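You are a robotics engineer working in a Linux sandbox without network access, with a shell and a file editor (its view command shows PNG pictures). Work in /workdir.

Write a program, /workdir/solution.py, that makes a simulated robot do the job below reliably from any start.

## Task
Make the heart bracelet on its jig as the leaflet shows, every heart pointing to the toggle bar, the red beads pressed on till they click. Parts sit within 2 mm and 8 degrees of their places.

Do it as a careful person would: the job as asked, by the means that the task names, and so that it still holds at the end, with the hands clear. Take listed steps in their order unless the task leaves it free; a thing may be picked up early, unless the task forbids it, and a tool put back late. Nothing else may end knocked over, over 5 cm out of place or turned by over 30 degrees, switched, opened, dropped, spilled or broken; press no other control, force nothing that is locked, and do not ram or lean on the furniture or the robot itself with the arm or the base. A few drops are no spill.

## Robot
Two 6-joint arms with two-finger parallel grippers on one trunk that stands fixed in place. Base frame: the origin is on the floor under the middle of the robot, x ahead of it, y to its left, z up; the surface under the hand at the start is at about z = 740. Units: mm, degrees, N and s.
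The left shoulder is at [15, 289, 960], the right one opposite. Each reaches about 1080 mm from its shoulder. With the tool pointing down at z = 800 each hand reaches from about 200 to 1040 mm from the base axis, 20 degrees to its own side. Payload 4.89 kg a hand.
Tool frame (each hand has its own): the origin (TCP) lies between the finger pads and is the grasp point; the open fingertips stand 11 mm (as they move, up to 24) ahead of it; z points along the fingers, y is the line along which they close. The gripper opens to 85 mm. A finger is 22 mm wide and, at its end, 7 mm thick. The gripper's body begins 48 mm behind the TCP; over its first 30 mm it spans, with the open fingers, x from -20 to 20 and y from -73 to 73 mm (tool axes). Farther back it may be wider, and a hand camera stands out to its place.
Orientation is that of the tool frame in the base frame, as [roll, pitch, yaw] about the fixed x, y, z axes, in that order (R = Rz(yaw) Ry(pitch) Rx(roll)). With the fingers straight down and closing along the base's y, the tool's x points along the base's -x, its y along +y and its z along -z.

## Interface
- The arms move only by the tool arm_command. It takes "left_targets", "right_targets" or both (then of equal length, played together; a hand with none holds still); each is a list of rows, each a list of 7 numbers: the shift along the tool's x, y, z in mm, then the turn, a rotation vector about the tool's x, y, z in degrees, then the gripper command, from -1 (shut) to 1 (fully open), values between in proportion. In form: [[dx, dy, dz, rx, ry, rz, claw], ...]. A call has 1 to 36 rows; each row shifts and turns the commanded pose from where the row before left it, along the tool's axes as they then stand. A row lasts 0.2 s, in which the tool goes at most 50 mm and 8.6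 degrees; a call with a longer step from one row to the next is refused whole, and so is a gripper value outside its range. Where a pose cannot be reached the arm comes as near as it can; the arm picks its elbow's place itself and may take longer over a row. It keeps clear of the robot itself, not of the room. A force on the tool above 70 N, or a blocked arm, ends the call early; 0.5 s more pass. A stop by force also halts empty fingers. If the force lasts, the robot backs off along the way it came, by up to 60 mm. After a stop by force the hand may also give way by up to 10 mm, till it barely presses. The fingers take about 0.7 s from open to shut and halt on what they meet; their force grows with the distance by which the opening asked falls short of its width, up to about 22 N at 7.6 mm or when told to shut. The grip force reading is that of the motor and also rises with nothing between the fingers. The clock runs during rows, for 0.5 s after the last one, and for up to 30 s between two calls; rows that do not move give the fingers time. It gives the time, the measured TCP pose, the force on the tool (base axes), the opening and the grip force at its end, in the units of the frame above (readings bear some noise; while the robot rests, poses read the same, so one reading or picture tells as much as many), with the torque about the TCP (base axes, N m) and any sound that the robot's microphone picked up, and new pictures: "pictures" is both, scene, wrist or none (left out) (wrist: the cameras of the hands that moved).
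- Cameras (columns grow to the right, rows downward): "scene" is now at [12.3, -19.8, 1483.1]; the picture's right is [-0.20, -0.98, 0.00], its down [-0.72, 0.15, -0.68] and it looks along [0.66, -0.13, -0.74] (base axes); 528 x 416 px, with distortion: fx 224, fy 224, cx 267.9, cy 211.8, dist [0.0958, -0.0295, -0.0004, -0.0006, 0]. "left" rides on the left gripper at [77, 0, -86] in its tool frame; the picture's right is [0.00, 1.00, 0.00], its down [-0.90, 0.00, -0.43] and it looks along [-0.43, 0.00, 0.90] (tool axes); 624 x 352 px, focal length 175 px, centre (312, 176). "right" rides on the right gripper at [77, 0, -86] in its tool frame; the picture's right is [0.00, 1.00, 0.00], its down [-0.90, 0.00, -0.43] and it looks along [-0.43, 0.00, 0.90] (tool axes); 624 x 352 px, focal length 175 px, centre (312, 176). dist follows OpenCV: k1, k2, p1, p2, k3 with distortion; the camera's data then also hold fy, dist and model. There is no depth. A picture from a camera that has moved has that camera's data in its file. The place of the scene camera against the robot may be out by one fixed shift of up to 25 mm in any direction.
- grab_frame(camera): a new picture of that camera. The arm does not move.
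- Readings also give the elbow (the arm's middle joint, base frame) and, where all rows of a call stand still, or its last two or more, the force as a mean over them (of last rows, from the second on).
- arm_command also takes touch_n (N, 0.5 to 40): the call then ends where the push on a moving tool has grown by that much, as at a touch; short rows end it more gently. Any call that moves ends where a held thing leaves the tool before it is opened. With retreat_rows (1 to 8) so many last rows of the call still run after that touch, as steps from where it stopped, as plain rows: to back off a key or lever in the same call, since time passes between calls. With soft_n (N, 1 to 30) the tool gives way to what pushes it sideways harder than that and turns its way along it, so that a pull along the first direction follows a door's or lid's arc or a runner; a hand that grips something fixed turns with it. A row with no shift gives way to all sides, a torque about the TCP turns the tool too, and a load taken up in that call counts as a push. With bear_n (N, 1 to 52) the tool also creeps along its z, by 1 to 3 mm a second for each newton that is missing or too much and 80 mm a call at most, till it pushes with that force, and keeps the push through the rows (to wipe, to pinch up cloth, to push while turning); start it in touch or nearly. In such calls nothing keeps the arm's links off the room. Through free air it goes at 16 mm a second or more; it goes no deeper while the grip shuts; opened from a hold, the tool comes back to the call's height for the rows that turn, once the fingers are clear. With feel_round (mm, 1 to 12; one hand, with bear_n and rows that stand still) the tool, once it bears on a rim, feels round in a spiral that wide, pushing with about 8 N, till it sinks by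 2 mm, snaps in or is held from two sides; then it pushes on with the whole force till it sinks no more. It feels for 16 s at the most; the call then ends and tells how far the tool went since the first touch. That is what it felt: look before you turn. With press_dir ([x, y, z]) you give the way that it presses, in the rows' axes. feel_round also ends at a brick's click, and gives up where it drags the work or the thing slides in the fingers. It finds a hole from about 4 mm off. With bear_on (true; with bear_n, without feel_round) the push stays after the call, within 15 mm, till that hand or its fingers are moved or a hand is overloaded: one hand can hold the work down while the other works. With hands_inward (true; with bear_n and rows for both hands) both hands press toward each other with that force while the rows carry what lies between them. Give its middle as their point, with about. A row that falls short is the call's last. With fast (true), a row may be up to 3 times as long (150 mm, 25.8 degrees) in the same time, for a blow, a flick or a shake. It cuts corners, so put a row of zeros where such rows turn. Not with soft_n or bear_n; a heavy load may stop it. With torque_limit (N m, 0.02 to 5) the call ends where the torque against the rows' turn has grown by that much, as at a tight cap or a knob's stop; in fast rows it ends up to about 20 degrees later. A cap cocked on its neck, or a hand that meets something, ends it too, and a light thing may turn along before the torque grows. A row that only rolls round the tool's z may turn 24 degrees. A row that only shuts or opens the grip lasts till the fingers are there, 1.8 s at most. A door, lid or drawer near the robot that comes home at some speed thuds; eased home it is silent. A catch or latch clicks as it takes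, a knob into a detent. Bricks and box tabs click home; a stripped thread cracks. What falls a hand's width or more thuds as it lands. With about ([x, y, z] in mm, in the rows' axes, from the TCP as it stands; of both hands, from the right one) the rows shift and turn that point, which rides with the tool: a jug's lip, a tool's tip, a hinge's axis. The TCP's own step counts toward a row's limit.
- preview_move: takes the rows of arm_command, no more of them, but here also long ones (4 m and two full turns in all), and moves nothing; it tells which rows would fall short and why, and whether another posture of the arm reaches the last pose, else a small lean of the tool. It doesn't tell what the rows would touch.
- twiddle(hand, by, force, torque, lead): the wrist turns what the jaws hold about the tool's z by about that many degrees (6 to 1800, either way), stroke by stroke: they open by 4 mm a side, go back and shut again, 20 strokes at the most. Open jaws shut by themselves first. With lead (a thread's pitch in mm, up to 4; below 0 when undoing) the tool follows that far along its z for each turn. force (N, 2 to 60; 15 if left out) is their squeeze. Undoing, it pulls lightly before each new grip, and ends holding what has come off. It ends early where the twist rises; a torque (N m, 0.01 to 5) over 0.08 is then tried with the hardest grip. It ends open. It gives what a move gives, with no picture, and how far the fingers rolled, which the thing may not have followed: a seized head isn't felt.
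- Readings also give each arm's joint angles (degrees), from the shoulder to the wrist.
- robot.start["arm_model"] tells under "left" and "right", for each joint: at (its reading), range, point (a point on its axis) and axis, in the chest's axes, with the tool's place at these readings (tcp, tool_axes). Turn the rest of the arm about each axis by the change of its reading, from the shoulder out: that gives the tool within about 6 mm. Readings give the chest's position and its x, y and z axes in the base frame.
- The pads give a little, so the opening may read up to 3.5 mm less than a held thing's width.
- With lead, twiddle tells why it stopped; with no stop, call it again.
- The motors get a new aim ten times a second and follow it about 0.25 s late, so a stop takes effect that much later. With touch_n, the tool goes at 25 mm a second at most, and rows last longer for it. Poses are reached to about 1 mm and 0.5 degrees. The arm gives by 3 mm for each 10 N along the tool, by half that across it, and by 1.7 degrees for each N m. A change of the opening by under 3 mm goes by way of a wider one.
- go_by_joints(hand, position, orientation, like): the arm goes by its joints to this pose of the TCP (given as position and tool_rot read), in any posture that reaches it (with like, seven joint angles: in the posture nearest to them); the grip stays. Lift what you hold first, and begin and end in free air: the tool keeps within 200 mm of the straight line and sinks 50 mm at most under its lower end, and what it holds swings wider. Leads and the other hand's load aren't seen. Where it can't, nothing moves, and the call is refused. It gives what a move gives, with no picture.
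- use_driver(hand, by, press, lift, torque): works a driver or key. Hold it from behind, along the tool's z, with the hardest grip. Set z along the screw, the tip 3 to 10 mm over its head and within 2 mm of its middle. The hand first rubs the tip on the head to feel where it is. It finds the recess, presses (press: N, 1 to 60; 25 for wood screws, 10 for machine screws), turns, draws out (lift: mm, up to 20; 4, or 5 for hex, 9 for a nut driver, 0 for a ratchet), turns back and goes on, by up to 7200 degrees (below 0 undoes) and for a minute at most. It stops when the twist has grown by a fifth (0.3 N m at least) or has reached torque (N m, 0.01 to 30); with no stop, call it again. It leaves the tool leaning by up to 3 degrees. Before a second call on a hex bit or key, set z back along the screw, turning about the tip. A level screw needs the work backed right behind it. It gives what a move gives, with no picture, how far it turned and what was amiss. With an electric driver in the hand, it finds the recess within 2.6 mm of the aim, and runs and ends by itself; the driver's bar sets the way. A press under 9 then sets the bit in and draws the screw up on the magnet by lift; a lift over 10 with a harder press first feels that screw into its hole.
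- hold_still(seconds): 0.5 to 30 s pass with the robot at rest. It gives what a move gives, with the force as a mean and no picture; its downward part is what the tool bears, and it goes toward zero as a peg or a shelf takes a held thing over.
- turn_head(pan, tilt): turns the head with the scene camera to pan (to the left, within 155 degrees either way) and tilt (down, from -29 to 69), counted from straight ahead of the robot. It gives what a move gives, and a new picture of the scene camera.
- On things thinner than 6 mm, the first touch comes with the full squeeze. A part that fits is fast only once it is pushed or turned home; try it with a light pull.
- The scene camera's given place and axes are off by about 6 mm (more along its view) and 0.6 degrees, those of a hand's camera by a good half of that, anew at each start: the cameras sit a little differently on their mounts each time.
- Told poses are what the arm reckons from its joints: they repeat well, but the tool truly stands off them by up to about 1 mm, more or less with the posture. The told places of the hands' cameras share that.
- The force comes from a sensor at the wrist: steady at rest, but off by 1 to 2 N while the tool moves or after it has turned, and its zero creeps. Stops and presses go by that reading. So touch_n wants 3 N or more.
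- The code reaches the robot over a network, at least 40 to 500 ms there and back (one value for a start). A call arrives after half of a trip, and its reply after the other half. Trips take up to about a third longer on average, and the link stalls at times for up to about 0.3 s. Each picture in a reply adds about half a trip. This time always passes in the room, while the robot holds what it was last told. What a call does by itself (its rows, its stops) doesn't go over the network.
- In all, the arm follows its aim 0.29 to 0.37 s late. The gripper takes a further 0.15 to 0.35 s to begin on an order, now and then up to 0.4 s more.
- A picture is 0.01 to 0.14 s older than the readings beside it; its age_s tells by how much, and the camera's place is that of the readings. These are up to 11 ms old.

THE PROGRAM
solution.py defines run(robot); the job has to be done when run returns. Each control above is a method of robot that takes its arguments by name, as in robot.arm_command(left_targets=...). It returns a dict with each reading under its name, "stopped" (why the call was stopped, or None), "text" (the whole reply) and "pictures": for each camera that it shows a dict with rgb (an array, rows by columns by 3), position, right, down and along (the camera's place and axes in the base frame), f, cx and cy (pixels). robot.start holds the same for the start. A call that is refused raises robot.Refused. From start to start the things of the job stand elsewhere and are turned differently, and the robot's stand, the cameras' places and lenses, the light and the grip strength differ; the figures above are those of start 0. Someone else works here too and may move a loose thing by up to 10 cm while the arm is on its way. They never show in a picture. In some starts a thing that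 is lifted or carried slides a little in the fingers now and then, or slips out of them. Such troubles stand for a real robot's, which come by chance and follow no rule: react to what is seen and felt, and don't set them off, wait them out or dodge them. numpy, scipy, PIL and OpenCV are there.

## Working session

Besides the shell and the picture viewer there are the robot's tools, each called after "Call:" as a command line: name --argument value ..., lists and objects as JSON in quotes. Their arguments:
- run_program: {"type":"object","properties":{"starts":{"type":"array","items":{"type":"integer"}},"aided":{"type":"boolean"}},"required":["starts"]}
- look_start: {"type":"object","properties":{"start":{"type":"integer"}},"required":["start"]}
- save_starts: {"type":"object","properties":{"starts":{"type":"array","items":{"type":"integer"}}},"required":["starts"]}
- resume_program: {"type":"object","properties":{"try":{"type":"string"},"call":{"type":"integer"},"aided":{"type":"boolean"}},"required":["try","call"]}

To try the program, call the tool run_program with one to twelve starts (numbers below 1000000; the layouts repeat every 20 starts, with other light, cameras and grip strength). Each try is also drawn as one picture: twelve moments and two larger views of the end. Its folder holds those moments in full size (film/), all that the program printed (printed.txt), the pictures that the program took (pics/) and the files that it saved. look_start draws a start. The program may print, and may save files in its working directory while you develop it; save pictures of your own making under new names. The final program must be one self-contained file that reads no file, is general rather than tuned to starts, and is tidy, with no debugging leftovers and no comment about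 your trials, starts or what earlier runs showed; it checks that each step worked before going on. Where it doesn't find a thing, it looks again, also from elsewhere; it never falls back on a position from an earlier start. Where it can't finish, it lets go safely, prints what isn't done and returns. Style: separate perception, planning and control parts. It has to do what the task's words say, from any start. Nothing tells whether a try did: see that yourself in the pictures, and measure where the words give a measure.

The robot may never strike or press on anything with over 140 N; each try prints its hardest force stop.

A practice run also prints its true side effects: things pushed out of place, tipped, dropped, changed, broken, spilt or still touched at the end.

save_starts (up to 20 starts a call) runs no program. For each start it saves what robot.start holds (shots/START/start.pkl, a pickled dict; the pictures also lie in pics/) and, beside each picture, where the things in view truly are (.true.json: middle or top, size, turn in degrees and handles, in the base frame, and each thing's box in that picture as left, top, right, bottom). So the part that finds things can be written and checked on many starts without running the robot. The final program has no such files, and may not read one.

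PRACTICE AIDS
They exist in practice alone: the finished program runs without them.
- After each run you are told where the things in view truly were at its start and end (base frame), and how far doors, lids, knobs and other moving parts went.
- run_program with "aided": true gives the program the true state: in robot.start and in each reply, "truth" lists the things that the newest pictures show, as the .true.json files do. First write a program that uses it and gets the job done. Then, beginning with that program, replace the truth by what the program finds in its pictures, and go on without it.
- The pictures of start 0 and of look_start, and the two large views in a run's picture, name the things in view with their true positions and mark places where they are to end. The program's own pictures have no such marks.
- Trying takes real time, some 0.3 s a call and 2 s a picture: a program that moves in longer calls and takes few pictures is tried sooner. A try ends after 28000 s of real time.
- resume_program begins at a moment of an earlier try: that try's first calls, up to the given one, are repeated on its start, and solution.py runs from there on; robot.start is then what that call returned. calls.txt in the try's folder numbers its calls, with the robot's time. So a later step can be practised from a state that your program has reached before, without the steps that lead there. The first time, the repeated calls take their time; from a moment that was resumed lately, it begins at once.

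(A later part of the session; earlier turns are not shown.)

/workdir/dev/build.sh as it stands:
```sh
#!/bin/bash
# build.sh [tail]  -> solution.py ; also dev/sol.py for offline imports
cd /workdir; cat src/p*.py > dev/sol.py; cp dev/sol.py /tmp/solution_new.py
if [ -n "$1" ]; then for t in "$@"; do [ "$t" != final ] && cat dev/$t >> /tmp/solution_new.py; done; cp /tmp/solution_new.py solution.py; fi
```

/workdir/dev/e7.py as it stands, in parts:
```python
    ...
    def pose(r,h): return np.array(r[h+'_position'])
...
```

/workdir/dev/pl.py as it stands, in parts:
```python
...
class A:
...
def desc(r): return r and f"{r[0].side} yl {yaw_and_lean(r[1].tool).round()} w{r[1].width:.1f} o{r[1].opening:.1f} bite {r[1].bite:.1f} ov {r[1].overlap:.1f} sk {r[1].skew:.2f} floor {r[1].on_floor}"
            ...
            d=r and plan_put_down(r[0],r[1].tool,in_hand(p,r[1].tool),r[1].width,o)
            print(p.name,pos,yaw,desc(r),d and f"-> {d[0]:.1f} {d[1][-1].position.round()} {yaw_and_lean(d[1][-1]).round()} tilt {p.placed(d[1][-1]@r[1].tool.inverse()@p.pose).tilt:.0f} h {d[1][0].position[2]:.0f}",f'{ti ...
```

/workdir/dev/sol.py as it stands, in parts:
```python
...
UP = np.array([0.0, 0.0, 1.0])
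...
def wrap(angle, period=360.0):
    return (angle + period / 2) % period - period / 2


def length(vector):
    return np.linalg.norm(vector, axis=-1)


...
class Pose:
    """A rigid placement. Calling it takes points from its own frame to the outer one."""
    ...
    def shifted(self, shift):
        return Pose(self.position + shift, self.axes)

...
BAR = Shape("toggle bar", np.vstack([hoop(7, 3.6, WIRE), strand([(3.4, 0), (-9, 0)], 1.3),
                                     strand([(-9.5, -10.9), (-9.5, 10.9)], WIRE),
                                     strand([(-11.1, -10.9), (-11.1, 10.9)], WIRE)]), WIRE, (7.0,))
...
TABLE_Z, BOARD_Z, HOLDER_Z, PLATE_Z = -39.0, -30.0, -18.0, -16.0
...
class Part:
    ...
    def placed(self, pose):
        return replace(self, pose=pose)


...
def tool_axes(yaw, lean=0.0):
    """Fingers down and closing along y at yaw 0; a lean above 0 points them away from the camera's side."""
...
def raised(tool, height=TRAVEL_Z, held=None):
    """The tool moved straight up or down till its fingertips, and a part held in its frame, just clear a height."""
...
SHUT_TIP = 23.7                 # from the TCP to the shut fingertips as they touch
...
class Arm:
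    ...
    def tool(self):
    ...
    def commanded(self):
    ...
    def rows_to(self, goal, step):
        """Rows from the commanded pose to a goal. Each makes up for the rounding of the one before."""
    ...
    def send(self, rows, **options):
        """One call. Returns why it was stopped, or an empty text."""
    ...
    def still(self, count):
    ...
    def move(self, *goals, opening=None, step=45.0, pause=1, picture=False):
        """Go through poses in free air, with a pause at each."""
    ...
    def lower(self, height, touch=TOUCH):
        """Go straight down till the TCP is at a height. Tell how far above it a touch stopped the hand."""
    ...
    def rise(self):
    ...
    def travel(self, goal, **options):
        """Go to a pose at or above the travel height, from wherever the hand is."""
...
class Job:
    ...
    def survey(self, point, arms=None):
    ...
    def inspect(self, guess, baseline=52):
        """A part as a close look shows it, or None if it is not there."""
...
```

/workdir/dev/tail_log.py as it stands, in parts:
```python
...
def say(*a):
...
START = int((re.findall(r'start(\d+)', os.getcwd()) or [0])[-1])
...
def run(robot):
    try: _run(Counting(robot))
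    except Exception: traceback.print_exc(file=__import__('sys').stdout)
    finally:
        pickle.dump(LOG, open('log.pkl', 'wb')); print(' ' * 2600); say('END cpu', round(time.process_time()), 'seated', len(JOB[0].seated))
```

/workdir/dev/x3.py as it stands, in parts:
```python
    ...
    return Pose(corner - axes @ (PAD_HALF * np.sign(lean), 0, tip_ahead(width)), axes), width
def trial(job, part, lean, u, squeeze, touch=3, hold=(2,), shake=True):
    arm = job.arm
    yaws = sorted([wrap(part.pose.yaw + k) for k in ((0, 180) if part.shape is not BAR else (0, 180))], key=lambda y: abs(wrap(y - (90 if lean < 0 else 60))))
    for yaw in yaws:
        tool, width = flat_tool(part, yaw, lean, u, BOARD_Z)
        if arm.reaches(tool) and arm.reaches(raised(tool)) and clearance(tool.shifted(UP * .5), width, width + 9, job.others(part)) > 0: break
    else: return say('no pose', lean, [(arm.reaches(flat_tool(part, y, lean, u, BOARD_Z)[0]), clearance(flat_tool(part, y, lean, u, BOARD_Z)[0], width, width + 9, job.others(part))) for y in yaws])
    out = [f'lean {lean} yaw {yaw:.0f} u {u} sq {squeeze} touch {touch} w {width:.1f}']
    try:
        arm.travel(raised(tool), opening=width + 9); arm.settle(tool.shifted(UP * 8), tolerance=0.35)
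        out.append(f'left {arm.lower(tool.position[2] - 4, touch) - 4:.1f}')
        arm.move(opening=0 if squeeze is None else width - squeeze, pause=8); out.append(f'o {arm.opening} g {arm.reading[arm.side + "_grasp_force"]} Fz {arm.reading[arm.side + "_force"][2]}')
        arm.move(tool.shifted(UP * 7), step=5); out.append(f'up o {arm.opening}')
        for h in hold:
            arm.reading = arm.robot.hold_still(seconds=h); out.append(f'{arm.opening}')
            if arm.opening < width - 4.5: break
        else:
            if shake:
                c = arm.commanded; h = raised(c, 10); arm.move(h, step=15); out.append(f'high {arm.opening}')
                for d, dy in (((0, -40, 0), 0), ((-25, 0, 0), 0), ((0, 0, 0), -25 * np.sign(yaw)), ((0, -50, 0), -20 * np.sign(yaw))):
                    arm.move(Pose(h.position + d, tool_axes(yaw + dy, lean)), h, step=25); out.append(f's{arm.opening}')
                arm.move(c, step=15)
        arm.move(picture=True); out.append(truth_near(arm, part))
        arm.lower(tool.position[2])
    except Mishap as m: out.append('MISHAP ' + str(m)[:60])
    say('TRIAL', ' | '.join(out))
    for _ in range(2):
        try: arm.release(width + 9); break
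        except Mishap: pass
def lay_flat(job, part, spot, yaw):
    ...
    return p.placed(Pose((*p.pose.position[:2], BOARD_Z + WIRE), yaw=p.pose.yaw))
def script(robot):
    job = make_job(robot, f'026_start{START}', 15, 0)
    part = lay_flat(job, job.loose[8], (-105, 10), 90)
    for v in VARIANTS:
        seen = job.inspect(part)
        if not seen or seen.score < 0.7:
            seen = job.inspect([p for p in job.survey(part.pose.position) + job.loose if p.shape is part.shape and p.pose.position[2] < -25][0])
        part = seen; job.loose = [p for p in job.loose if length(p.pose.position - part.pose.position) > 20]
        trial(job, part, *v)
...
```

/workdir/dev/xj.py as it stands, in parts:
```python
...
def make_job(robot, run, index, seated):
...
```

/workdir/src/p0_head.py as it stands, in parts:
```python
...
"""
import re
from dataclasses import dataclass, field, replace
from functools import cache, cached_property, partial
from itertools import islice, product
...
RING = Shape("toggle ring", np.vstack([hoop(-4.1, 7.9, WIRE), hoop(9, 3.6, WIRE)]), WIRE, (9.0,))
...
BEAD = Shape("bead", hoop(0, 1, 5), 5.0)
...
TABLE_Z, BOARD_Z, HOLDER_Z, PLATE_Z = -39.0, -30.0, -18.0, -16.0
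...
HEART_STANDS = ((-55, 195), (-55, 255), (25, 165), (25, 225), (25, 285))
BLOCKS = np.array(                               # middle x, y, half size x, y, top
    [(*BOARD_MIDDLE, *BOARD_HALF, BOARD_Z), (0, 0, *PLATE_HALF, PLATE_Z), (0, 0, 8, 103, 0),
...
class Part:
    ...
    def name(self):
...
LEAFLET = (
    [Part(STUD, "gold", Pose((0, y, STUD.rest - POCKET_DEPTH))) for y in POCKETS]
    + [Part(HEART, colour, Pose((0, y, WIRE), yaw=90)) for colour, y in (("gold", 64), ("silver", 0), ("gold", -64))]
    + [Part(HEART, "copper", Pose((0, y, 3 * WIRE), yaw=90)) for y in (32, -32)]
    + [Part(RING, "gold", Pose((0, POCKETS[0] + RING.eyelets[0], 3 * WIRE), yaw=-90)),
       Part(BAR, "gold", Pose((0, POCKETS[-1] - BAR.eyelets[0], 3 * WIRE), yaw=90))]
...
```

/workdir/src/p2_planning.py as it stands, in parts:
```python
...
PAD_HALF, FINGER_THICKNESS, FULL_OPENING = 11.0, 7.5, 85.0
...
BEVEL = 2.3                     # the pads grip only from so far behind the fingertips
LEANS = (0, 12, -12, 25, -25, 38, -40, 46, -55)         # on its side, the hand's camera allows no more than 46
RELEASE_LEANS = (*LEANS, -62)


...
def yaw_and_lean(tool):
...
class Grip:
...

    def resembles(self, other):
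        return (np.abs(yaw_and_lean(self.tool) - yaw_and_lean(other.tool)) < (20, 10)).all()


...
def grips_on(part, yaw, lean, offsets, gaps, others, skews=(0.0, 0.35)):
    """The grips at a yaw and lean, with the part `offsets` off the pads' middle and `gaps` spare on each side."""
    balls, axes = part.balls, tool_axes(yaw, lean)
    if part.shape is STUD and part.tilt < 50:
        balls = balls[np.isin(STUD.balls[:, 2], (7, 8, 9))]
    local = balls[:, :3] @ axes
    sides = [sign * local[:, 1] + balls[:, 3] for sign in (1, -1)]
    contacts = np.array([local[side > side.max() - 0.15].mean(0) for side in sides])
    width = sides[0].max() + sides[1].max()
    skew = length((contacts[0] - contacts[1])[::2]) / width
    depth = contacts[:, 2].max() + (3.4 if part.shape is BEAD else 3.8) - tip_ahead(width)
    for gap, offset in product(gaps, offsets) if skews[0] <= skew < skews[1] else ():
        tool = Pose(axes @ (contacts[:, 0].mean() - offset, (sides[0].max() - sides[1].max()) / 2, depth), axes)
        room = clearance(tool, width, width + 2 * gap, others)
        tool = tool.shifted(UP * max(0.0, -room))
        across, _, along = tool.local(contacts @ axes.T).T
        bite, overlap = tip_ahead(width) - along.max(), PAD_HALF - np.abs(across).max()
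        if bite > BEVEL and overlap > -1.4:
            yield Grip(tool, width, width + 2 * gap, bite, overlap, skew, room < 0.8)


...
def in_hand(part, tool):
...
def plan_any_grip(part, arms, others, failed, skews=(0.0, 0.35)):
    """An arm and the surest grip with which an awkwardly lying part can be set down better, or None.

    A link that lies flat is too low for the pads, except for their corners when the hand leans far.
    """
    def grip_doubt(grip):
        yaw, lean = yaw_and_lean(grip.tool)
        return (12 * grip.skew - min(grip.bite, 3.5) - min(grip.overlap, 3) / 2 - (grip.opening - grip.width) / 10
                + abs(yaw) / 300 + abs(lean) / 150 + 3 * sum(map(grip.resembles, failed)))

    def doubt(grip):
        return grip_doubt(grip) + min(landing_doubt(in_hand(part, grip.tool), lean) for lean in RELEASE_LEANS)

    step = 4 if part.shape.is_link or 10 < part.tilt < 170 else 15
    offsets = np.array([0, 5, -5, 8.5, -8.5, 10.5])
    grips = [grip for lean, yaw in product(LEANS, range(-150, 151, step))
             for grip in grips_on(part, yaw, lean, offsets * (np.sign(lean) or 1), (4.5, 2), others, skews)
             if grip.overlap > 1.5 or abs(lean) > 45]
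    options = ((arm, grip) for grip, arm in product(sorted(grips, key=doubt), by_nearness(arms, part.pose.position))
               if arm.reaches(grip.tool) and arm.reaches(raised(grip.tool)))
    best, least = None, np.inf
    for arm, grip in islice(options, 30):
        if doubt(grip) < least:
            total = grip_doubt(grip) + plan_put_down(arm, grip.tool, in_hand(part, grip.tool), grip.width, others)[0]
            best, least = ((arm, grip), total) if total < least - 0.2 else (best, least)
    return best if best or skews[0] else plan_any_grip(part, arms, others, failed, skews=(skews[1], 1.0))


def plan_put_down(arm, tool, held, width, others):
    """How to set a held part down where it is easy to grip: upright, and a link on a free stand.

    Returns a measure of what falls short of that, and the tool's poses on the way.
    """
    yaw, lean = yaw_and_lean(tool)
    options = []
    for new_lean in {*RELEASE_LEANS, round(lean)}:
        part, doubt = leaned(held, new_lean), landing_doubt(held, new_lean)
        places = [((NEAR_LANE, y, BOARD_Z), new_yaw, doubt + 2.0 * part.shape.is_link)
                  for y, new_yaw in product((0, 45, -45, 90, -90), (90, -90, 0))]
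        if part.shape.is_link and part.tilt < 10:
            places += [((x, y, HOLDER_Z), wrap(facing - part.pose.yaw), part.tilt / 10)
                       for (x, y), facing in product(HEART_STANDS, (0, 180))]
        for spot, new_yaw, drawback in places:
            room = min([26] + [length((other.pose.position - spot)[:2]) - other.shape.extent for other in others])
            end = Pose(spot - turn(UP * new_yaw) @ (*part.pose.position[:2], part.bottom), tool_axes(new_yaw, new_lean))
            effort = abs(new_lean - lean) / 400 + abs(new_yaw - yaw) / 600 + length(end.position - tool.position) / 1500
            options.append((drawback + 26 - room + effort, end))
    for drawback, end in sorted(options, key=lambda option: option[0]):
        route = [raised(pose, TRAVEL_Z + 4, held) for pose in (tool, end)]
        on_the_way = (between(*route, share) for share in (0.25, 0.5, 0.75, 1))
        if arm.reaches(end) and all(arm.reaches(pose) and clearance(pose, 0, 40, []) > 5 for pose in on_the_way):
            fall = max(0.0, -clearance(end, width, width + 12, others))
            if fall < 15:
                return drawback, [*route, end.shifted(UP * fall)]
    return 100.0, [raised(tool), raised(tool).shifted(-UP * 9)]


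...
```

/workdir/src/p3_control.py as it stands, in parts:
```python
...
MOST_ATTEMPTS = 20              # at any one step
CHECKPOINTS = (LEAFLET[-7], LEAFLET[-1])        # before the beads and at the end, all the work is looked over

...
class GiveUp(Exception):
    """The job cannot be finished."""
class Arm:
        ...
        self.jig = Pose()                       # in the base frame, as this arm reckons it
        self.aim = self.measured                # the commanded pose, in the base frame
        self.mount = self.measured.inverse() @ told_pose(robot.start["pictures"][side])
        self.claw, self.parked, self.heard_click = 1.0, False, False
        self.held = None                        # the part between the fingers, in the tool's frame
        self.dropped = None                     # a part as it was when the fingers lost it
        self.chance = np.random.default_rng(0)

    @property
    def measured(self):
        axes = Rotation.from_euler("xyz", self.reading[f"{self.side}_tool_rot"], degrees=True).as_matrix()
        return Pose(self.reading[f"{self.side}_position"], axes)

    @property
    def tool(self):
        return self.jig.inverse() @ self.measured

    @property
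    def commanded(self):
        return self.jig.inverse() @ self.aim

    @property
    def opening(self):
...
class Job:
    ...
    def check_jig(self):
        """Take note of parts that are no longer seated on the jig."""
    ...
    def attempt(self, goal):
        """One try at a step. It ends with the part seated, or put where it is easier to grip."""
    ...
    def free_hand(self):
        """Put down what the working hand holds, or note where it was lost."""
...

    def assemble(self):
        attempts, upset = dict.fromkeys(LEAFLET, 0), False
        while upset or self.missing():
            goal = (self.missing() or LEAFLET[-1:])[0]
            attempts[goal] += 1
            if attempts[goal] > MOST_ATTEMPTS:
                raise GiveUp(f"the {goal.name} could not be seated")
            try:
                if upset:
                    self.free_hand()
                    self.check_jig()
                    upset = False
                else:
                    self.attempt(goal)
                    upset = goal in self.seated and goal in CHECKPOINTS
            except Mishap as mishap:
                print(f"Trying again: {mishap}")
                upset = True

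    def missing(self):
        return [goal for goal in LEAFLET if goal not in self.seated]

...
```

```bash
cd /workdir; python3 - <<'E'
p='dev/x3.py'; s=open(p).read()
s=s.replace("touch=3, hold=(2,), shake=True","off=0, touch=3, hold=(), shake=True").replace("[wrap(part.pose.yaw + k) for k in ((0, 180) if part.shape is not BAR else (0, 180))]","[wrap(part.pose.yaw + k + off) for k in (0, 180)]")
s=s.replace("for d, dy in (((0, -40, 0), 0), ((-25, 0, 0), 0), ((0, 0, 0), -25 * np.sign(yaw)), ((0, -50, 0), -20 * np.sign(yaw))):","for d, dy in (((-10, -30, 0), -20 * np.sign(yaw)),):")
s=s.replace("f'lean {lean} yaw","f'{part.shape.name} off {off} lean {lean} yaw")
s=s[:s.index('def script')]+'''def refind(job, part):
    seen = job.inspect(part)
    if not seen or seen.score < 0.7:
        seen = job.inspect([p for p in job.survey(part.pose.position) + job.loose if p.shape is part.shape and p.pose.position[2] < -25][0])
    job.loose = [p for p in job.loose if length(p.pose.position - seen.pose.position) > 20]
    return seen
def drag(job, part, way, force):
    arm = job.arm; tool = Pose((*part.pose.position[:2], BOARD_Z + 2.2 + SHUT_TIP), tool_axes(0))
    arm.travel(raised(tool), opening=0); arm.move(tool.shifted(UP * 8)); left = arm.lower(tool.position[2] - 4) - 4
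    rows = [*arm.still(2), *arm.rows_to(arm.commanded.shifted(way), 5), *arm.still(1)]
    st = arm.send(rows, bear_n=force) if force else arm.send(rows); arm.aim = arm.measured
    say('TRIAL drag', part.name, way, force, f'left {left:.1f}', st, arm.reading[arm.side + '_force'], arm.tool.position - tool.position); arm.rise()
    seen = refind(job, part.placed(part.pose.shifted(way))); say('TRIAL moved', seen.pose.position - part.pose.position, round(wrap(seen.pose.yaw - part.pose.yaw)))
    return seen
def script(robot):
    job = make_job(robot, f'026_start{START}', 15, 0)
    kit = list(job.loose)
    for k, spot, yaw, variants in ((8, (-105, 60), 45, [(46, 1.65, None, 90), (-55, 1.9, None, 90), (-62, 2, None, 90), (-62, 2, 3, 90), (46, 1.65, None, 4), (-62, 2, None, 4)]),
                      (11, (-105, -20), 45, [(46, 1.65, None, 0), (-62, 2, None, 0), (46, 1.65, None, 90), (-62, 2, None, 90)]),
                      (12, (-105, -100), 45, [(46, 1.65, None, 0), (-62, 2, None, 0), (46, 1.65, None, 90), (-62, 2, None, 90)])):
        try:
            part = lay_flat(job, kit[k], spot, yaw)
            for v in variants:
                part = refind(job, part); trial(job, part, *v)
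            part = refind(job, part)
            part = drag(job, part, np.array([0, 30, 0]), 3); part = drag(job, part, np.array([-20, 0, 0]), 0)
            job.loose.append(part)
        except Exception as e: say('TRIAL Error', repr(e))
'''
open(p,'w').write(s)
p='/workdir/dev/tail_log.py'; s=open(p).read()
s=s.replace("print(' ' * 2600); say","print('.' * 1900); say")
open(p,'w').write(s)
E
dev/build.sh tail_log.py xj.py x3.py
```

```text
(no output)
```

Call:
resume_program --try "026_start50" --call 36 --aided true

```text
start 50: the program ran to its end; ended at 488 s after 208 calls; force stops 0; side effects: none; picture: runs/033_start50/film.png
truly, at the start (base frame, mm): gold heart link middle [815.0, 355.0, 762.0], turned -180.0 degrees; copper heart link middle [815.0, 295.0, 762.0], turned -180.0 degrees; silver heart link middle [815.0, 235.0, 762.0], turned -180.0 degrees; copper heart link middle [735.0, 325.0, 762.0], turned -180.0 degrees; gold heart link middle [735.0, 265.0, 762.0], turned -180.0 degrees; toggle bar middle [737.0, 205.0, 762.0], turned -180.0 degrees
truly, at the end (base frame, mm): link stud middle [735.0, -90.0, 765.0], turned -90.0 degrees; copper heart link middle [815.0, 295.0, 762.0], turned -180.0 degrees; silver heart link middle [815.0, 235.0, 762.0], turned -180.0 degrees; gold heart link middle [670.0, 132.0, 750.0], turned -134.0 degrees; toggle bar middle [693.0, -23.0, 750.0], turned -137.0 degrees; toggle ring middle [668.0, 55.0, 750.0], turned 126.0 degrees; bracelet jig middle [790.0, 70.0, 765.0], turned -90.0 degrees; work board middle [800.0, 70.0, 750.0], turned -90.0 degrees; teal t-shirt middle [637.0, -720.0, 762.0], its own corners (two of the hem, then the upper outer ends) [[587.0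, -743.0, 743.0], [641.0, -714.0, 742.0], [670.0, -782.0, 741.0], [593.0, -605.0, 741.0]], the middle of its top edge [682.0, -685.0, 742.0], 22% lying open; leaflet middle [1070.0, 70.0, 873.0], turned -90.0 degrees
0.88] truth [-98.2 -92.8 -29.4] yaw -136.0 tilt 0 cpu 0.1
t=470 c=198 l v65   lower to -13.2 left 3.33 stop=True xy [-115.24 -110.12   -9.86] F [-0.5, -0.6, 0.8] click False
t=482 c=205 l v65   lower to -9.2 left 0.03 stop=False xy [-115.04 -110.52   -9.16] F [0.7, -0.3, 0.1] click False
t=482 c=205 l v65 TRIAL toggle bar off 0 lean -62 yaw -135 u 2 sq None touch 3 w 24.0 | left -0.7 | o 24.1 g 41.6 Fz 1.0 | up o 24.1 | high 24.1 | s24.1 | truth [-97.2 -92.9 -21.4] yaw -137.0 tilt 1
t=488 c=208 l v65 TRIAL Error Mishap('the left arm fell short by 49 mm')
......................................................................................................................................................................................................................................................................................................................................................................................................................................................................................................................................................................................................................................................................................................................................................................................................................................................................................................................................................................................................................................................................................................................................................................................................................................................................................................................................................................................................................................................................................................................................................................................................................................................................................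......................................................................................................................................................................................................................................................................................
t=488 c=208 l v65 END cpu 11 seated 0
```

```bash
cd /workdir; grep -a "TRIAL\|no pose\|Error\|heard" runs/033_start50/printed.txt | sed -e 's/examine \[[^]]*\] -> /ex /; s/ cpu.*//; s/np.float64//g' | cut -c1-260
```

```text
t=125 c=18 l v3 TRIAL heart off 90 lean 46 yaw -45 u 1.65 sq None touch 3 w 41.4 | left -0.7 | MISHAP stopped in row 7 (left hand): the held thing left the tool; 
t=133 c=22 l v5 no pose -55 [(False, (0.0)), (np.False_, (-3.552713678800501e-15))]
t=136 c=24 l v7 no pose -62 [(False, (0.0)), (np.False_, (-2.4860351072338407))]
t=139 c=26 l v9 no pose -62 [(False, (0.0)), (np.False_, (-2.4860351072338407))]
t=152 c=33 l v11 TRIAL heart off 4 lean 46 yaw 46 u 1.65 sq None touch 3 w 29.0 | left -0.6 | o 28.7 g 41.6 Fz 3.0 | MISHAP stopped in row 3 (left hand): the held thing left the tool; 
t=186 c=51 l v16 TRIAL heart off 4 lean -62 yaw 49 u 2 sq None touch 3 w 29.0 | left -0.4 | o 28.7 g 41.8 Fz 2.7 | up o 28.7 | high 28.7 | s28.7 | truth [-119.9   62.2  -22.3] yaw -135.0 tilt 0
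t=202 c=59 l v18 TRIAL drag gold heart [ 0 30  0] 3 left -0.2  [-0.5, -0.4, 0.8] [ 0.3  29.8  -2.05]
t=211 c=65 l v23 TRIAL moved [ 0.09 -0.13  0.  ] 0
t=218 c=69 l v23 TRIAL drag gold heart [-20   0   0] 0 left -0.1  [0.4, 0.1, -0.5] [-20.15  -0.23  -0.07]
t=227 c=75 l v28 TRIAL moved [ 0.   -0.08  0.  ] 0
t=274 c=98 l v32 TRIAL toggle ring off 0 lean 46 yaw 44 u 1.65 sq None touch 3 w 18.0 | left -0.3 | o 17.2 g 41.2 Fz 2.9 | up o 17.2 | high 17.2 | MISHAP stopped in row 8 (left hand): the held thing left the tool; 
t=303 c=112 l v37 TRIAL toggle ring off 0 lean -62 yaw -129 u 2 sq None touch 3 w 18.0 | left -0.3 | o 18.2 g 41.8 Fz 1.1 | up o 18.2 | high 18.2 | MISHAP stopped in row 8 (left hand): the held thing left the tool; 
t=327 c=124 l v42 TRIAL toggle ring off 90 lean 46 yaw 27 u 1.65 sq None touch 3 w 26.8 | left -0.4 | o 0.0 g 31.9 Fz 3.6 | MISHAP stopped in row 3 (left hand): the held thing left the tool; 
t=362 c=142 l v47 TRIAL toggle ring off 90 lean -62 yaw -147 u 2 sq None touch 3 w 26.8 | left -0.4 | o 26.4 g 41.5 Fz 1.5 | up o 26.4 | high 26.4 | s26.4 | truth [-122.1  -14.8  -22.3] yaw 123.0 tilt 179
t=379 c=150 l v49 TRIAL drag gold toggle ring [ 0 30  0] 3 left -0.1  [-2.2, 0.6, 2.3] [-0.02 29.82 -2.19]
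t=389 c=157 l v54 TRIAL moved [ 0.42 -0.16  0.  ] 2
t=396 c=161 l v54 TRIAL drag gold toggle ring [-20   0   0] 0 left -0.2  [1.0, 0.2, 0.3] [-19.8    0.01  -0.11]
t=405 c=167 l v59 TRIAL moved [ 0.09 -0.23  0.  ] 0
t=453 c=190 l v63 TRIAL toggle bar off 0 lean 46 yaw 45 u 1.65 sq None touch 3 w 24.0 | left -0.3 | o 24.1 g 41.7 Fz 0.4 | up o 24.1 | high 24.1 | s24.1 | truth [-97.2 -92.9 -22.4] yaw -136.0 tilt 0
t=482 c=205 l v65 TRIAL toggle bar off 0 lean -62 yaw -135 u 2 sq None touch 3 w 24.0 | left -0.7 | o 24.1 g 41.6 Fz 1.0 | up o 24.1 | high 24.1 | s24.1 | truth [-97.2 -92.9 -21.4] yaw -137.0 tilt 1
t=488 c=208 l v65 TRIAL Error Mishap('the left arm fell short by 49 mm')
```

```bash
cd /workdir; python3 - <<'E'
p='dev/x3.py'; s=open(p).read()
s=s.replace('''        arm.move(opening=0 if squeeze is None else width - squeeze, pause=8); out''','''        if press:
            arm.send(arm.still(12), bear_n=press, press_dir=list(arm.tool.axes.T @ -UP), bear_on=True) if False else arm.send([*arm.rows_to(arm.commanded.shifted(-UP * press), 2), *arm.still(3)])
            out.append(f'pressed z {arm.tool.position[2] - tool.position[2]:.1f} Fz {arm.reading[arm.side + "_force"][2]}')
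        arm.claw = -1.0 if squeeze is None else 2 * (width - squeeze) / 85 - 1
        st = arm.send(arm.still(8)); out.append(st[:30]); out''').replace("off=0, touch=3,","off=0, press=0, touch=3,")
s=s[:s.index('def script')]+'''def script(robot):
    job = make_job(robot, f'026_start{START}', 15, 0)
    kit = list(job.loose)
    for k, spot, yaw, variants in ((8, (-105, 60), 45, [(0, 0, None, 0, p) for p in (0, 3, 6, 10)] + [(20, 0.8, None, 0, p) for p in (0, 4, 8)] + [(46, 1.65, None, 4, 5), (46, 1.65, None, 90, 5), (46, 1.65, 2.5, 4, 0), (46, 1.65, 2.5, 90, 0)]),):
        try:
            part = lay_flat(job, kit[k], spot, yaw)
            for v in variants:
                part = refind(job, part); trial(job, part, *v)
        except Exception as e: say('TRIAL Error', repr(e))
'''
open(p,'w').write(s)
E
dev/build.sh tail_log.py xj.py x3.py
```

```text
(no output)
```

Call:
resume_program --try "026_start50" --call 36 --aided true

```text
start 50: the program ran to its end; ended at 259 s after 89 calls; force stops 0; side effects: none; picture: runs/034_start50/film.png
truly, at the start (base frame, mm): gold heart link middle [815.0, 355.0, 762.0], turned -180.0 degrees; copper heart link middle [815.0, 295.0, 762.0], turned -180.0 degrees; silver heart link middle [815.0, 235.0, 762.0], turned -180.0 degrees; copper heart link middle [735.0, 325.0, 762.0], turned -180.0 degrees; gold heart link middle [735.0, 265.0, 762.0], turned -180.0 degrees; toggle bar middle [737.0, 205.0, 762.0], turned -180.0 degrees
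truly, at the end (base frame, mm): link stud middle [735.0, -90.0, 765.0], turned -90.0 degrees; link stud middle [735.0, -126.0, 765.0], turned -90.0 degrees; link stud middle [735.0, -162.0, 765.0], turned -90.0 degrees; link stud middle [735.0, -198.0, 765.0], turned -90.0 degrees; link stud middle [735.0, -234.0, 765.0], turned -90.0 degrees; link stud middle [735.0, -270.0, 765.0], turned -90.0 degrees; gold heart link middle [815.0, 355.0, 762.0], turned -180.0 degrees; copper heart link middle [815.0, 295.0, 762.0], turned -180.0 degrees; silver heart link middle [815.0, 235.0, 762.0], turned -180.0 degrees; copper heart link middle [735.0, 325.0, 762.0], turned -180.0 degrees; gold heart link middle [637.0, 91.0, 746.0], turned -45.0 degrees; toggle bar middle [737.0, 205.0, 762.0], turned -180.0 degrees; toggle ring middle [735.0, 385.0, 762.0], turned -180.0 degrees; cap bead middle [815.0, -90.0, 766.0], turned -90.0 degrees; cap bead middle [815.0, -126.0, 766.0], turned -90.0 degrees; cap bead middle [815.0, -162.0, 766.0], turned -90.0 degrees
4.78] F [-0.2, 0.2, 1.1] click False
t=248 c=84 l v16 TRIAL heart off 0 lean 20 yaw 125 u 0.8 sq None touch 3 w 27.2 | left -0.9 | pressed z -1.2 Fz 8.6 |  | o 0.0 g 33.5 Fz 0.9 | up o 0.0 | high 0.0 | s0.0 | truth [-153.    21.3  -33.3] yaw -45.0 tilt 165
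t=258 c=88 l v18 examine [gold heart -144.5,27.4,-31.6 yaw 124.6 tilt 27 s0.71] -> [gold heart -149.7,23.8,-37.0 yaw 112.9 tilt 59 s0.30] truth [-153.    21.3  -33.3] yaw -45.0 tilt 165 cpu 0.3
t=259 c=89 l v19 spot [-145.   27.] cpu 0.3 
t=259 c=89 l v19 TRIAL Error IndexError('list index out of range')
............................................................................................................................................................................................................................................................................................................................................................................................................................................................................................................................................................................................................................................................................................................................................................................................................................................................................................................................................................................................................................................................................................................................................................................................................................................................................................................................................................................................................................................................................................................................................................................................................................................................................................................................................................................................................................................................................................................................................................................
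t=259 c=89 l v19 END cpu 5 seated 0
```

```bash
cd /workdir; grep -a "TRIAL\|no pose\|Error\|heard" runs/034_start50/printed.txt | sed -e 's/examine \[[^]]*\] -> /ex /; s/ cpu.*//; s/np.float64//g; s/touch 3 //' | cut -c1-260
```

```text
t=127 c=20 l v3 TRIAL heart off 0 lean 0 yaw 45 u 0 sq None w 29.0 | left -1.0 |  | o 0.0 g 32.1 Fz 7.7 | MISHAP stopped in row 3 (left hand): the held thing left the tool; 
t=148 c=31 l v5 TRIAL heart off 0 lean 0 yaw 45 u 0 sq None w 29.0 | left -0.7 | pressed z -0.7 Fz 5.5 |  | o 0.0 g 31.3 Fz 13.7 | MISHAP stopped in row 4 (left hand): the held thing left the tool; 
t=168 c=41 l v7 TRIAL heart off 0 lean 0 yaw 44 u 0 sq None w 29.0 | left -0.6 | pressed z -0.8 Fz 12.5 |  | o 0.0 g 32.0 Fz 18.7 | MISHAP stopped in row 4 (left hand): the held thing left the tool; 
t=191 c=53 l v9 TRIAL heart off 0 lean 0 yaw 45 u 0 sq None w 29.0 | left -0.6 | pressed z -0.9 Fz 21.4 |  | o 0.0 g 31.5 Fz 28.2 | MISHAP stopped in row 5 (left hand): the held thing left the tool; 
t=212 c=65 l v11 TRIAL heart off 0 lean 20 yaw 44 u 0.8 sq None w 29.0 | left -0.8 |  | o 28.4 g 41.9 Fz 2.3 | up o 28.4 | high 28.4 | MISHAP stopped in row 7 (left hand): the held thing left the tool; 
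t=248 c=84 l v16 TRIAL heart off 0 lean 20 yaw 125 u 0.8 sq None w 27.2 | left -0.9 | pressed z -1.2 Fz 8.6 |  | o 0.0 g 33.5 Fz 0.9 | up o 0.0 | high 0.0 | s0.0 | truth [-153.    21.3  -33.3] yaw -45.0 tilt 165
t=259 c=89 l v19 TRIAL Error IndexError('list index out of range')
```

```bash
cd /workdir; python3 - <<'E'
import re
def sub(s,a,b):
    assert s.count(a)==1,(s.count(a),a); return s.replace(a,b)
p='src/p2_planning.py'; s=open(p).read()
s=sub(s,'''LEANS = (0, 12, -12, 25, -25, 38, -40, 46, -55)         # on its side, the hand's camera allows no more than 46
RELEASE_LEANS = (*LEANS, -62)
''','''FULL_BITE = 3.8                 # how far the fingertips reach past the contacts where they have room
LEANS = (0, 12, -12, 25, -25, 38, -40, 46, -55, -62)    # on its side, the hand's camera allows no more than 46
''')
s=s.replace('RELEASE_LEANS','LEANS')
s=sub(s,'''    def resembles(self, other):
''','''    @property
    def shortfall(self):
        """How far the contacts lie outside the pads, which then hold by their rims alone."""
        return np.hypot(max(0.0, BEVEL - self.bite), max(0.0, -self.overlap))

    def resembles(self, other):
''')
s=sub(s,"(3.4 if part.shape is BEAD else 3.8)","FULL_BITE - 0.4 * (part.shape is BEAD)")
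s=sub(s,'''        if bite > BEVEL and overlap > -1.4:
            yield Grip(tool, width, width + 2 * gap, bite, overlap, skew, room < 0.8)
''','''        grip = Grip(tool, width, width + 2 * gap, bite, overlap, skew, room < 0.8)
        if grip.shortfall < 1:
            yield grip
''')
s=sub(s,'''        return (12 * grip.skew - min(grip.bite, 3.5) - min(grip.overlap, 3) / 2 - (grip.opening - grip.width) / 10
                + abs(yaw) / 300 + abs(lean) / 150 + 3 * sum(map(grip.resembles, failed)))
''','''        hold = min(grip.bite, 3.5) + min(grip.overlap, 3) / 2 - 12 * grip.skew - 3 * grip.shortfall - grip.width / 12
        ease = (grip.opening - grip.width) / 10 - abs(yaw) / 300 - abs(lean) / 150
        return 1.5 * sum(map(grip.resembles, failed)) - hold - ease
''')
s=sub(s,'''    step = 4 if part.shape.is_link or 10 < part.tilt < 170 else 15
    offsets = np.array([0, 5, -5, 8.5, -8.5, 10.5])
    grips = [grip for lean, yaw in product(LEANS, range(-150, 151, step))
             for grip in grips_on(part, yaw, lean, offsets * (np.sign(lean) or 1), (4.5, 2), others, skews)
             if grip.overlap > 1.5 or abs(lean) > 45]
''','''    def offsets(lean):
        corner = PAD_HALF - (FULL_BITE - BEVEL) * np.tan(np.radians(abs(lean)))
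        return (0, 5, -5, 8.5, -8.5, corner * np.sign(lean))

    yaws = wrap(part.pose.yaw + np.arange(0, 360, 5 if part.shape.is_link or 10 < part.tilt < 170 else 15))
    grips = [grip for lean, yaw in product(LEANS, yaws)
             for grip in grips_on(part, yaw, lean, offsets(lean), (4.5, 2), others, skews)
             if grip.overlap > 1.5 and not grip.shortfall or abs(lean) > 35 and part.shape.is_link]
''')
s=sub(s,'''            places += [((x, y, HOLDER_Z), wrap(facing - part.pose.yaw), part.tilt / 10)
                       for (x, y), facing in product(HEART_STANDS, (0, 180))]
''','''            rests = [*product(HEART_STANDS, (0, 180)), *product(STUD_RAIL_GAPS * (part.shape is not RING), (90, -90))]
            places += [((*rest, HOLDER_Z), wrap(facing - part.pose.yaw), part.tilt / 10) for rest, facing in rests]
''')
s=sub(s,"upright, and a link on a free stand.","upright, and a link on a narrow support.")
open(p,'w').write(s)
p='src/p0_head.py'; s=open(p).read()
s=sub(s,"BLOCKS = np.array(  ","STUD_RAIL_GAPS = ((-55, -178), (-55, -250))\nBLOCKS = np.array(  ")
s=sub(s,"import re\n","import re\nfrom collections import Counter\n")
open(p,'w').write(s)
p='src/p3_control.py'; s=open(p).read()
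a=s.index('    def assemble(self):'); b=s.index('    def missing(self):')
s=s[:a]+'''    def take_bearings(self):
        """Free the hand and look over the work so far."""
        for _ in range(5):
            try:
                self.free_hand()
                return self.check_jig()
            except Mishap as mishap:
                print(f"Looking again: {mishap}")
        raise GiveUp("the jig could not be looked over")

    def assemble(self):
        attempts = Counter()
        while self.missing():
            goal = self.missing()[0]
            attempts[goal] += 1
            if attempts[goal] > MOST_ATTEMPTS:
                raise GiveUp(f"the {goal.name} could not be seated")
            try:
                self.attempt(goal)
            except Mishap as mishap:
                print(f"Trying again: {mishap}")
                self.take_bearings()
            else:
                if goal in self.seated and (goal is LAST_LINK or not self.missing()):
                    self.take_bearings()

'''+s[b:]
s=sub(s,"CHECKPOINTS = (LEAFLET[-7], LEAFLET[-1])        # before the beads and at the end, all the work is looked over","LAST_LINK = LEAFLET[-7]         # after it, and at the end, all the work is looked over")
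open(p,'w').write(s)
E
dev/build.sh; cat > dev/p5.py <<'E'
from pl import *
rng=np.random.default_rng(0)
def put(r,p,o):
    d=plan_put_down(r[0],r[1].tool,in_hand(p,r[1].tool),r[1].width,o); return f"-> {d[0]:.1f} {d[1][-1].position.round()} {yaw_and_lean(d[1][-1]).round()}"
for J in ((790,70),(640,-80),(740,-130)):
    arms=[A('left',J),A('right',J)];L=kit();print(J)
    for k,pos in ((6,(-95,30,-28.9)),(7,(78,150,-28.9)),(11,(-90,200,-28.9)),(12,(-95,-40,-28.9))):
        for yaw in rng.uniform(-180,180,2):
            p=L[k].placed(Pose(pos,yaw=yaw));o=L[k+1:]+LEAFLET[:k]
            t=time.time();r=plan_any_grip(p,arms,o,[])
            print(' ',p.shape.name[-5:],pos[:2],round(yaw),desc(r),r and put(r,p,o),f'{time.time()-t:.1f}s')
E
cd dev; timeout 500 python3 -u p5.py | sed 's/ floor True//'
```

```text
(790, 70)
  heart (-95, 30) 49 left yl [ 49. -55.] w29.0 o38.0 bite 2.2 ov -0.2 sk 0.00 -> 0.2 [ -55. -161.    4.] [ 90. -55.] 4.9s
  heart (-95, 30) -83 right yl [-83. -55.] w29.0 o38.0 bite 2.2 ov -0.2 sk 0.00 -> 0.2 [ -55. -195.    4.] [-90. -55.] 4.6s
  heart (78, 150) -165 left yl [105. -62.] w41.4 o50.4 bite 2.3 ov 0.0 sk 0.00 -> 0.1 [ 25. 177.   2.] [ 90. -62.] 4.4s
  heart (78, 150) -174 left yl [ 6. 38.] w29.0 o38.0 bite 1.7 ov -0.4 sk 0.00 -> 0.0 [ 15. 165.   7.] [-0. 38.] 4.5s
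   ring (-90, 200) 113 left yl [ 23. -40.] w26.8 o35.8 bite 1.8 ov -0.4 sk 0.00 -> 0.1 [-55. 200.   7.] [ 90. -40.] 3.6s
   ring (-90, 200) 149 left yl [-21.  46.] w18.0 o27.0 bite 1.9 ov -0.4 sk 0.01 -> 0.1 [-59. 194.   7.] [10. 46.] 4.2s
  e bar (-95, -40) 38 left yl [ 38. -55.] w24.0 o33.0 bite 2.2 ov -0.2 sk 0.00 -> 0.2 [ -55. -177.    5.] [ 90. -55.] 5.7s
  e bar (-95, -40) 83 left yl [ 83. -62.] w24.0 o33.0 bite 2.3 ov 0.0 sk 0.00 -> 0.8 [ -55. -177.    4.] [ 90. -55.] 5.4s
(640, -80)
  heart (-95, 30) 16 right yl [16. 46.] w29.0 o38.0 bite 2.0 ov -0.4 sk 0.00 -> 0.2 [ 24. 285.   6.] [-0. 46.] 4.8s
  heart (-95, 30) 157 right yl [157. -62.] w29.0 o38.0 bite 2.3 ov 0.0 sk 0.00 -> 0.2 [ -55. -158.    3.] [ 90. -62.] 4.5s
  heart (78, 150) 114 left yl [114. -55.] w29.0 o33.0 bite 2.2 ov -0.2 sk 0.00 -> 0.3 [ 42. 285.   4.] [ -0. -55.] 4.5s
  heart (78, 150) -179 left yl [ 1. 46.] w29.0 o38.0 bite 2.0 ov -0.4 sk 0.00 -> 0.0 [ 11. 165.   6.] [-0. 46.] 4.6s
   ring (-90, 200) 129 left yl [-41. -40.] w18.0 o27.0 bite 1.8 ov -0.5 sk 0.01 -> 0.1 [-46. 256.   7.] [ 10. -40.] 3.9s
   ring (-90, 200) -168 left yl [ 12. -40.] w18.0 o27.0 bite 1.8 ov -0.4 sk 0.00 -> 0.0 [-45. 195.   7.] [ -0. -40.] 4.0s
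  e bar (-95, -40) 83 right yl [ 83. -62.] w24.0 o33.0 bite 2.3 ov 0.0 sk 0.00 -> 0.1 [ -55. -175.    3.] [ 90. -62.] 5.7s
  e bar (-95, -40) -117 right yl [-27. -55.] w23.9 o32.9 bite 2.2 ov -0.2 sk 0.00 -> 0.3 [ 25. 154.   5.] [-90. -55.] 6.2s
(740, -130)
  heart (-95, 30) 131 right yl [131. -62.] w29.0 o38.0 bite 2.3 ov 0.0 sk 0.00 -> 0.2 [ -55. -158.    3.] [ 90. -62.] 4.9s
  heart (-95, 30) 15 right yl [-75. -62.] w41.4 o50.4 bite 2.3 ov 0.0 sk 0.00 -> 0.9 [ 25. 275.   5.] [-90. -55.] 5.2s
  heart (78, 150) -72 left yl [108. -55.] w29.0 o38.0 bite 2.2 ov -0.2 sk 0.00 -> 0.3 [ -55. -173.    4.] [ 90. -55.] 4.6s
  heart (78, 150) -28 right yl [152. -55.] w29.0 o38.0 bite 2.2 ov -0.2 sk 0.00 -> 0.3 [ -55. -173.    4.] [ 90. -55.] 4.7s
   ring (-90, 200) -170 left yl [ 10. -40.] w18.0 o27.0 bite 1.8 ov -0.4 sk 0.00 -> 0.0 [-45. 195.   7.] [ -0. -40.] 3.9s
   ring (-90, 200) -135 right yl [135. -62.] w26.8 o35.8 bite 2.3 ov 0.0 sk 0.00 -> 2.2 [-95. 104.  -9.] [ 90. -62.] 4.5s
  e bar (-95, -40) 61 right yl [-119.  -55.] w24.0 o33.0 bite 2.2 ov -0.2 sk 0.00 -> 0.1 [ -55. -199.    5.] [-90. -55.] 5.8s
  e bar (-95, -40) 53 right yl [ 53. -55.] w24.0 o33.0 bite 2.2 ov -0.2 sk 0.00 -> 0.2 [ -55. -177.    5.] [ 90. -55.] 6.0s
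```

```bash
cd /workdir; sed -i 's/ or abs(lean) > 35 and part.shape.is_link\]/ or abs(lean) > 35]/' src/p2_planning.py; grep -n "abs(lean) > 35" src/p2_planning.py; dev/build.sh tail_log.py
```

```text
222:             if grip.overlap > 1.5 and not grip.shortfall or abs(lean) > 35]
```

Call:
run_program --starts '[47,51,121,123,124,130,132,135,140,145,154,157]' --aided true

```text
start 47: the program ran to its end; ended at 1008 s after 456 calls; force stops 0; side effects: none; picture: runs/035_start47/film.png
truly, at the start (base frame, mm): gold heart link middle [815.0, 155.0, 762.0], turned -180.0 degrees; copper heart link middle [815.0, 95.0, 762.0], turned -180.0 degrees; silver heart link middle [815.0, 35.0, 762.0], turned -180.0 degrees; copper heart link middle [735.0, 125.0, 762.0], turned -180.0 degrees; gold heart link middle [735.0, 65.0, 762.0], turned -180.0 degrees; toggle bar middle [737.0, 5.0, 762.0], turned -180.0 degrees; toggle ring middle [735.0, 185.0, 762.0], turned -180.0 degrees; cap bead middle [815.0, -326.0, 766.0], turned -90.0 degrees; cap bead middle [815.0, -362.0, 766.0], turned -90.0 degrees; cap bead middle [815.0, -398.0, 766.0], turned -90.0 degrees; cap bead middle [815.0, -434.0, 766.0], turned -90.0 degrees; cap bead middle [815.0, -470.0, 766.0], turned -90.0 degrees; bracelet jig middle [790.0, -130.0, 765.0], turned -90.0 degrees; work board middle [800.0, -130.0, 750.0], turned -90.0 degrees
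truly, at the end (base frame, mm): link stud middle [790.0, -50.0, 783.0], turned -90.0 degrees; link stud middle [790.0, -82.0, 783.0], turned -90.0 degrees; link stud middle [790.0, -113.0, 783.0], turned -89.0 degrees; link stud middle [790.0, -178.0, 783.0], turned -90.0 degrees; link stud middle [790.0, -210.0, 783.0], turned -90.0 degrees; link stud middle [790.0, -146.0, 783.0], turned -90.0 degrees; gold heart link middle [790.0, -66.0, 780.0], turned -90.0 degrees; copper heart link middle [790.0, -98.0, 782.0], turned -90.0 degrees; silver heart link middle [790.0, -130.0, 780.0], turned -90.0 degrees; copper heart link middle [790.0, -162.0, 782.0], turned -91.0 degrees; gold heart link middle [790.0, -194.0, 780.0], turned -91.0 degrees; toggle bar middle [790.0, -217.0, 782.0], turned -90.0 degrees; toggle ring middle [790.0, -41.0, 782.0], turned 90.0 degrees; cap bead middle [790.0, -50.0, 788.0], turned -90.0 degrees
 v128   held drift 0.28 d=[-0.26  0.08] dyaw -3.5 s0.88 at [-98.1 -80.1  24. ] o=11.6 truth [-97.7 -80.3  23.6] yaw -90.0 tilt 0
t=992 c=450 r v129   held drift 0.03 d=[-0.03 -0.02] dyaw 0.1 s0.89 at [  0.1 -80.   17.6] o=11.6 truth [ 0.  16.   8.6] yaw -90.0 tilt 0
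t=995 c=451 r v129   lower to 27.0 left 2.67 stop=False xy [  0.16 -79.87   9.07] F [-0.8, -0.1, 5.1] click True
t=1001 c=454 r v130 find_plate (array([-0.28, -0.99,  0.  ]), np.float64(0.0))
t=1003 c=455 r v131 jig_error (array([0.24, 0.4 , 0.  ]), np.float64(-0.07))
The bracelet is done.
............................................................................................................................................................................................................................................................................................................................................................................................................................................................................................................................................................................................................................................................................................................................................................................................................................................................................................................................................................................................................................................................................................................................................................................................................................................................................................................................................................................................................................................................................................................................................................................................................................................................................................................................................................................................................................................................................................................................................................................
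t=1008 c=456 r v131 END cpu 27 seated 19

start 51: the program ran to its end; ended at 890 s after 481 calls; force stops 0; side effects: none; picture: runs/035_start51/film.png
truly, at the start (base frame, mm): gold heart link middle [765.0, 155.0, 762.0], turned -180.0 degrees; copper heart link middle [765.0, 95.0, 762.0], turned -180.0 degrees; silver heart link middle [765.0, 35.0, 762.0], turned -180.0 degrees; copper heart link middle [685.0, 125.0, 762.0], turned -180.0 degrees; gold heart link middle [685.0, 65.0, 762.0], turned -180.0 degrees; toggle bar middle [687.0, 5.0, 762.0], turned -180.0 degrees; toggle ring middle [685.0, 185.0, 762.0], turned -180.0 degrees; cap bead middle [765.0, -290.0, 766.0], turned -90.0 degrees; cap bead middle [765.0, -326.0, 766.0], turned -90.0 degrees; cap bead middle [765.0, -362.0, 766.0], turned -90.0 degrees; cap bead middle [765.0, -398.0, 766.0], turned -90.0 degrees; cap bead middle [765.0, -434.0, 766.0], turned -90.0 degrees; cap bead middle [765.0, -470.0, 766.0], turned -90.0 degrees; bracelet jig middle [740.0, -130.0, 765.0], turned -90.0 degrees; work board middle [750.0, -130.0, 750.0], turned -90.0 degrees
truly, at the end (base frame, mm): link stud middle [740.0, -49.0, 783.0], turned -90.0 degrees; link stud middle [740.0, -82.0, 783.0], turned -89.0 degrees; link stud middle [740.0, -113.0, 783.0], turned -90.0 degrees; link stud middle [740.0, -177.0, 783.0], turned -91.0 degrees; link stud middle [740.0, -209.0, 783.0], turned -90.0 degrees; link stud middle [740.0, -146.0, 783.0], turned -79.0 degrees; gold heart link middle [740.0, -66.0, 780.0], turned -89.0 degrees; copper heart link middle [741.0, -98.0, 782.0], turned -89.0 degrees; silver heart link middle [740.0, -130.0, 780.0], turned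 -90.0 degrees; copper heart link middle [740.0, -162.0, 782.0], turned -90.0 degrees; gold heart link middle [741.0, -193.0, 780.0], turned -90.0 degrees; toggle bar middle [740.0, -217.0, 782.0], turned -90.0 degrees; toggle ring middle [740.0, -41.0, 782.0], turned 90.0 degrees; cap bead middle [740.0, -49.0, 788.0], turned -90.0 degrees; cap bead middle [740.0, -82.0, 788.0], turned -90.0 degrees; cap bead middle [740.0, -113.0, 788.0], turned -90.0 degrees
9 0.06] dyaw -6.6 s0.86 at [ -0.1 -80.   17.2] o=11.5 truth [-0.2 16.9  8.8] yaw -90.0 tilt 0
t=876 c=474 r v133   lower to 27.4 left 2.50 stop=False xy [ -0.23 -79.73   8.91] F [-1.6, -0.2, 4.7] click True
t=881 c=477 r v134 find_plate (array([-0.46, -0.01,  0.  ]), np.float64(0.05))
t=882 c=478 r v135 jig_error (array([ 0.32, -0.07,  0.  ]), np.float64(-0.09))
t=886 c=480 r v137 examine [red bead 0.0,-16.0,9.4 yaw 0.0 tilt 0 s1.00] -> [red bead 0.1,-16.6,9.4 yaw -18.7 tilt 0 s0.83] truth [-0.2 16.9  8.8] yaw -90.0 tilt 0 cpu 0.2
The bracelet is done.
...............................................................................................................................................................................................................................................................................................................................................................................................................................................................................................................................................................................................................................................................................................................................................................................................................................................................................................................................................................................................................................................................................................................................................................................................................................................................................................................................................................................................................................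.............................................................................................................................................................................................................................................................................................................................................................................................................................................................................................................................................
t=890 c=481 r v137 END cpu 20 seated 19

start 121: the program ran to its end; ended at 806 s after 402 calls; force stops 0; side effects: none; picture: runs/035_start121/film.png
truly, at the start (base frame, mm): link stud middle [585.0, -90.0, 765.0], turned -90.0 degrees; link stud middle [585.0, -126.0, 765.0], turned -90.0 degrees; link stud middle [585.0, -162.0, 765.0], turned -90.0 degrees; link stud middle [585.0, -198.0, 765.0], turned -90.0 degrees; link stud middle [585.0, -234.0, 765.0], turned -90.0 degrees; link stud middle [585.0, -270.0, 765.0], turned -90.0 degrees; gold heart link middle [665.0, 355.0, 762.0], turned -180.0 degrees; copper heart link middle [665.0, 295.0, 762.0], turned -180.0 degrees; silver heart link middle [665.0, 235.0, 762.0], turned -180.0 degrees; copper heart link middle [585.0, 325.0, 762.0], turned -180.0 degrees; gold heart link middle [585.0, 265.0, 762.0], turned -180.0 degrees; toggle bar middle [587.0, 205.0, 762.0], turned -180.0 degrees; toggle ring middle [585.0, 385.0, 762.0], turned 180.0 degrees; cap bead middle [665.0, -90.0, 766.0], turned -90.0 degrees; cap bead middle [665.0, -126.0, 766.0], turned -90.0 degrees; cap bead middle [665.0, -162.0, 766.0], turned -90.0 degrees
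truly, at the end (base frame, mm): link stud middle [640.0, 54.0, 783.0], turned -90.0 degrees; link stud middle [640.0, 22.0, 783.0], turned -90.0 degrees; link stud middle [640.0, -10.0, 783.0], turned -90.0 degrees; gold heart link middle [640.0, 134.0, 780.0], turned -90.0 degrees; copper heart link middle [640.0, 102.0, 782.0], turned -90.0 degrees; silver heart link middle [640.0, 70.0, 780.0], turned -89.0 degrees; copper heart link middle [640.0, 38.0, 782.0], turned -90.0 degrees; gold heart link middle [640.0, 6.0, 780.0], turned -90.0 degrees; toggle bar middle [640.0, -17.0, 782.0], turned -90.0 degrees; cap bead middle [640.0, 150.0, 788.0], turned -90.0 degrees; cap bead middle [640.0, 118.0, 788.0], turned -90.0 degrees; cap bead middle [640.0, 86.0, 788.0], turned -90.0 degrees; cap bead middle [640.0, 54.0, 788.0], turned -90.0 degrees; cap bead middle [640.0, 22.0, 788.0], turned -90.0 degrees; cap bead middle [640.0, -10.0, 788.0], turned -90.0 degrees; teal t-shirt middle [487.0, -720.0, 762.0], its own corners (two of the hem, then the upper outer ends) [[436.0, -743.0, 743.0], [491.0, -714.0, 742.0], [519.0, -782.0, 741.0], [443.0, -605.0, 741.0]], the middle of its top edge [532.0, -685.0, 742.0], 22% lying open
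2 r v125   held drift 0.39 d=[-0.23 -0.31] dyaw 9.1 s0.85 at [-97.4 -79.6  23.5] o=11.6 truth [-96.9 -79.5  23.6] yaw -90.0 tilt 0
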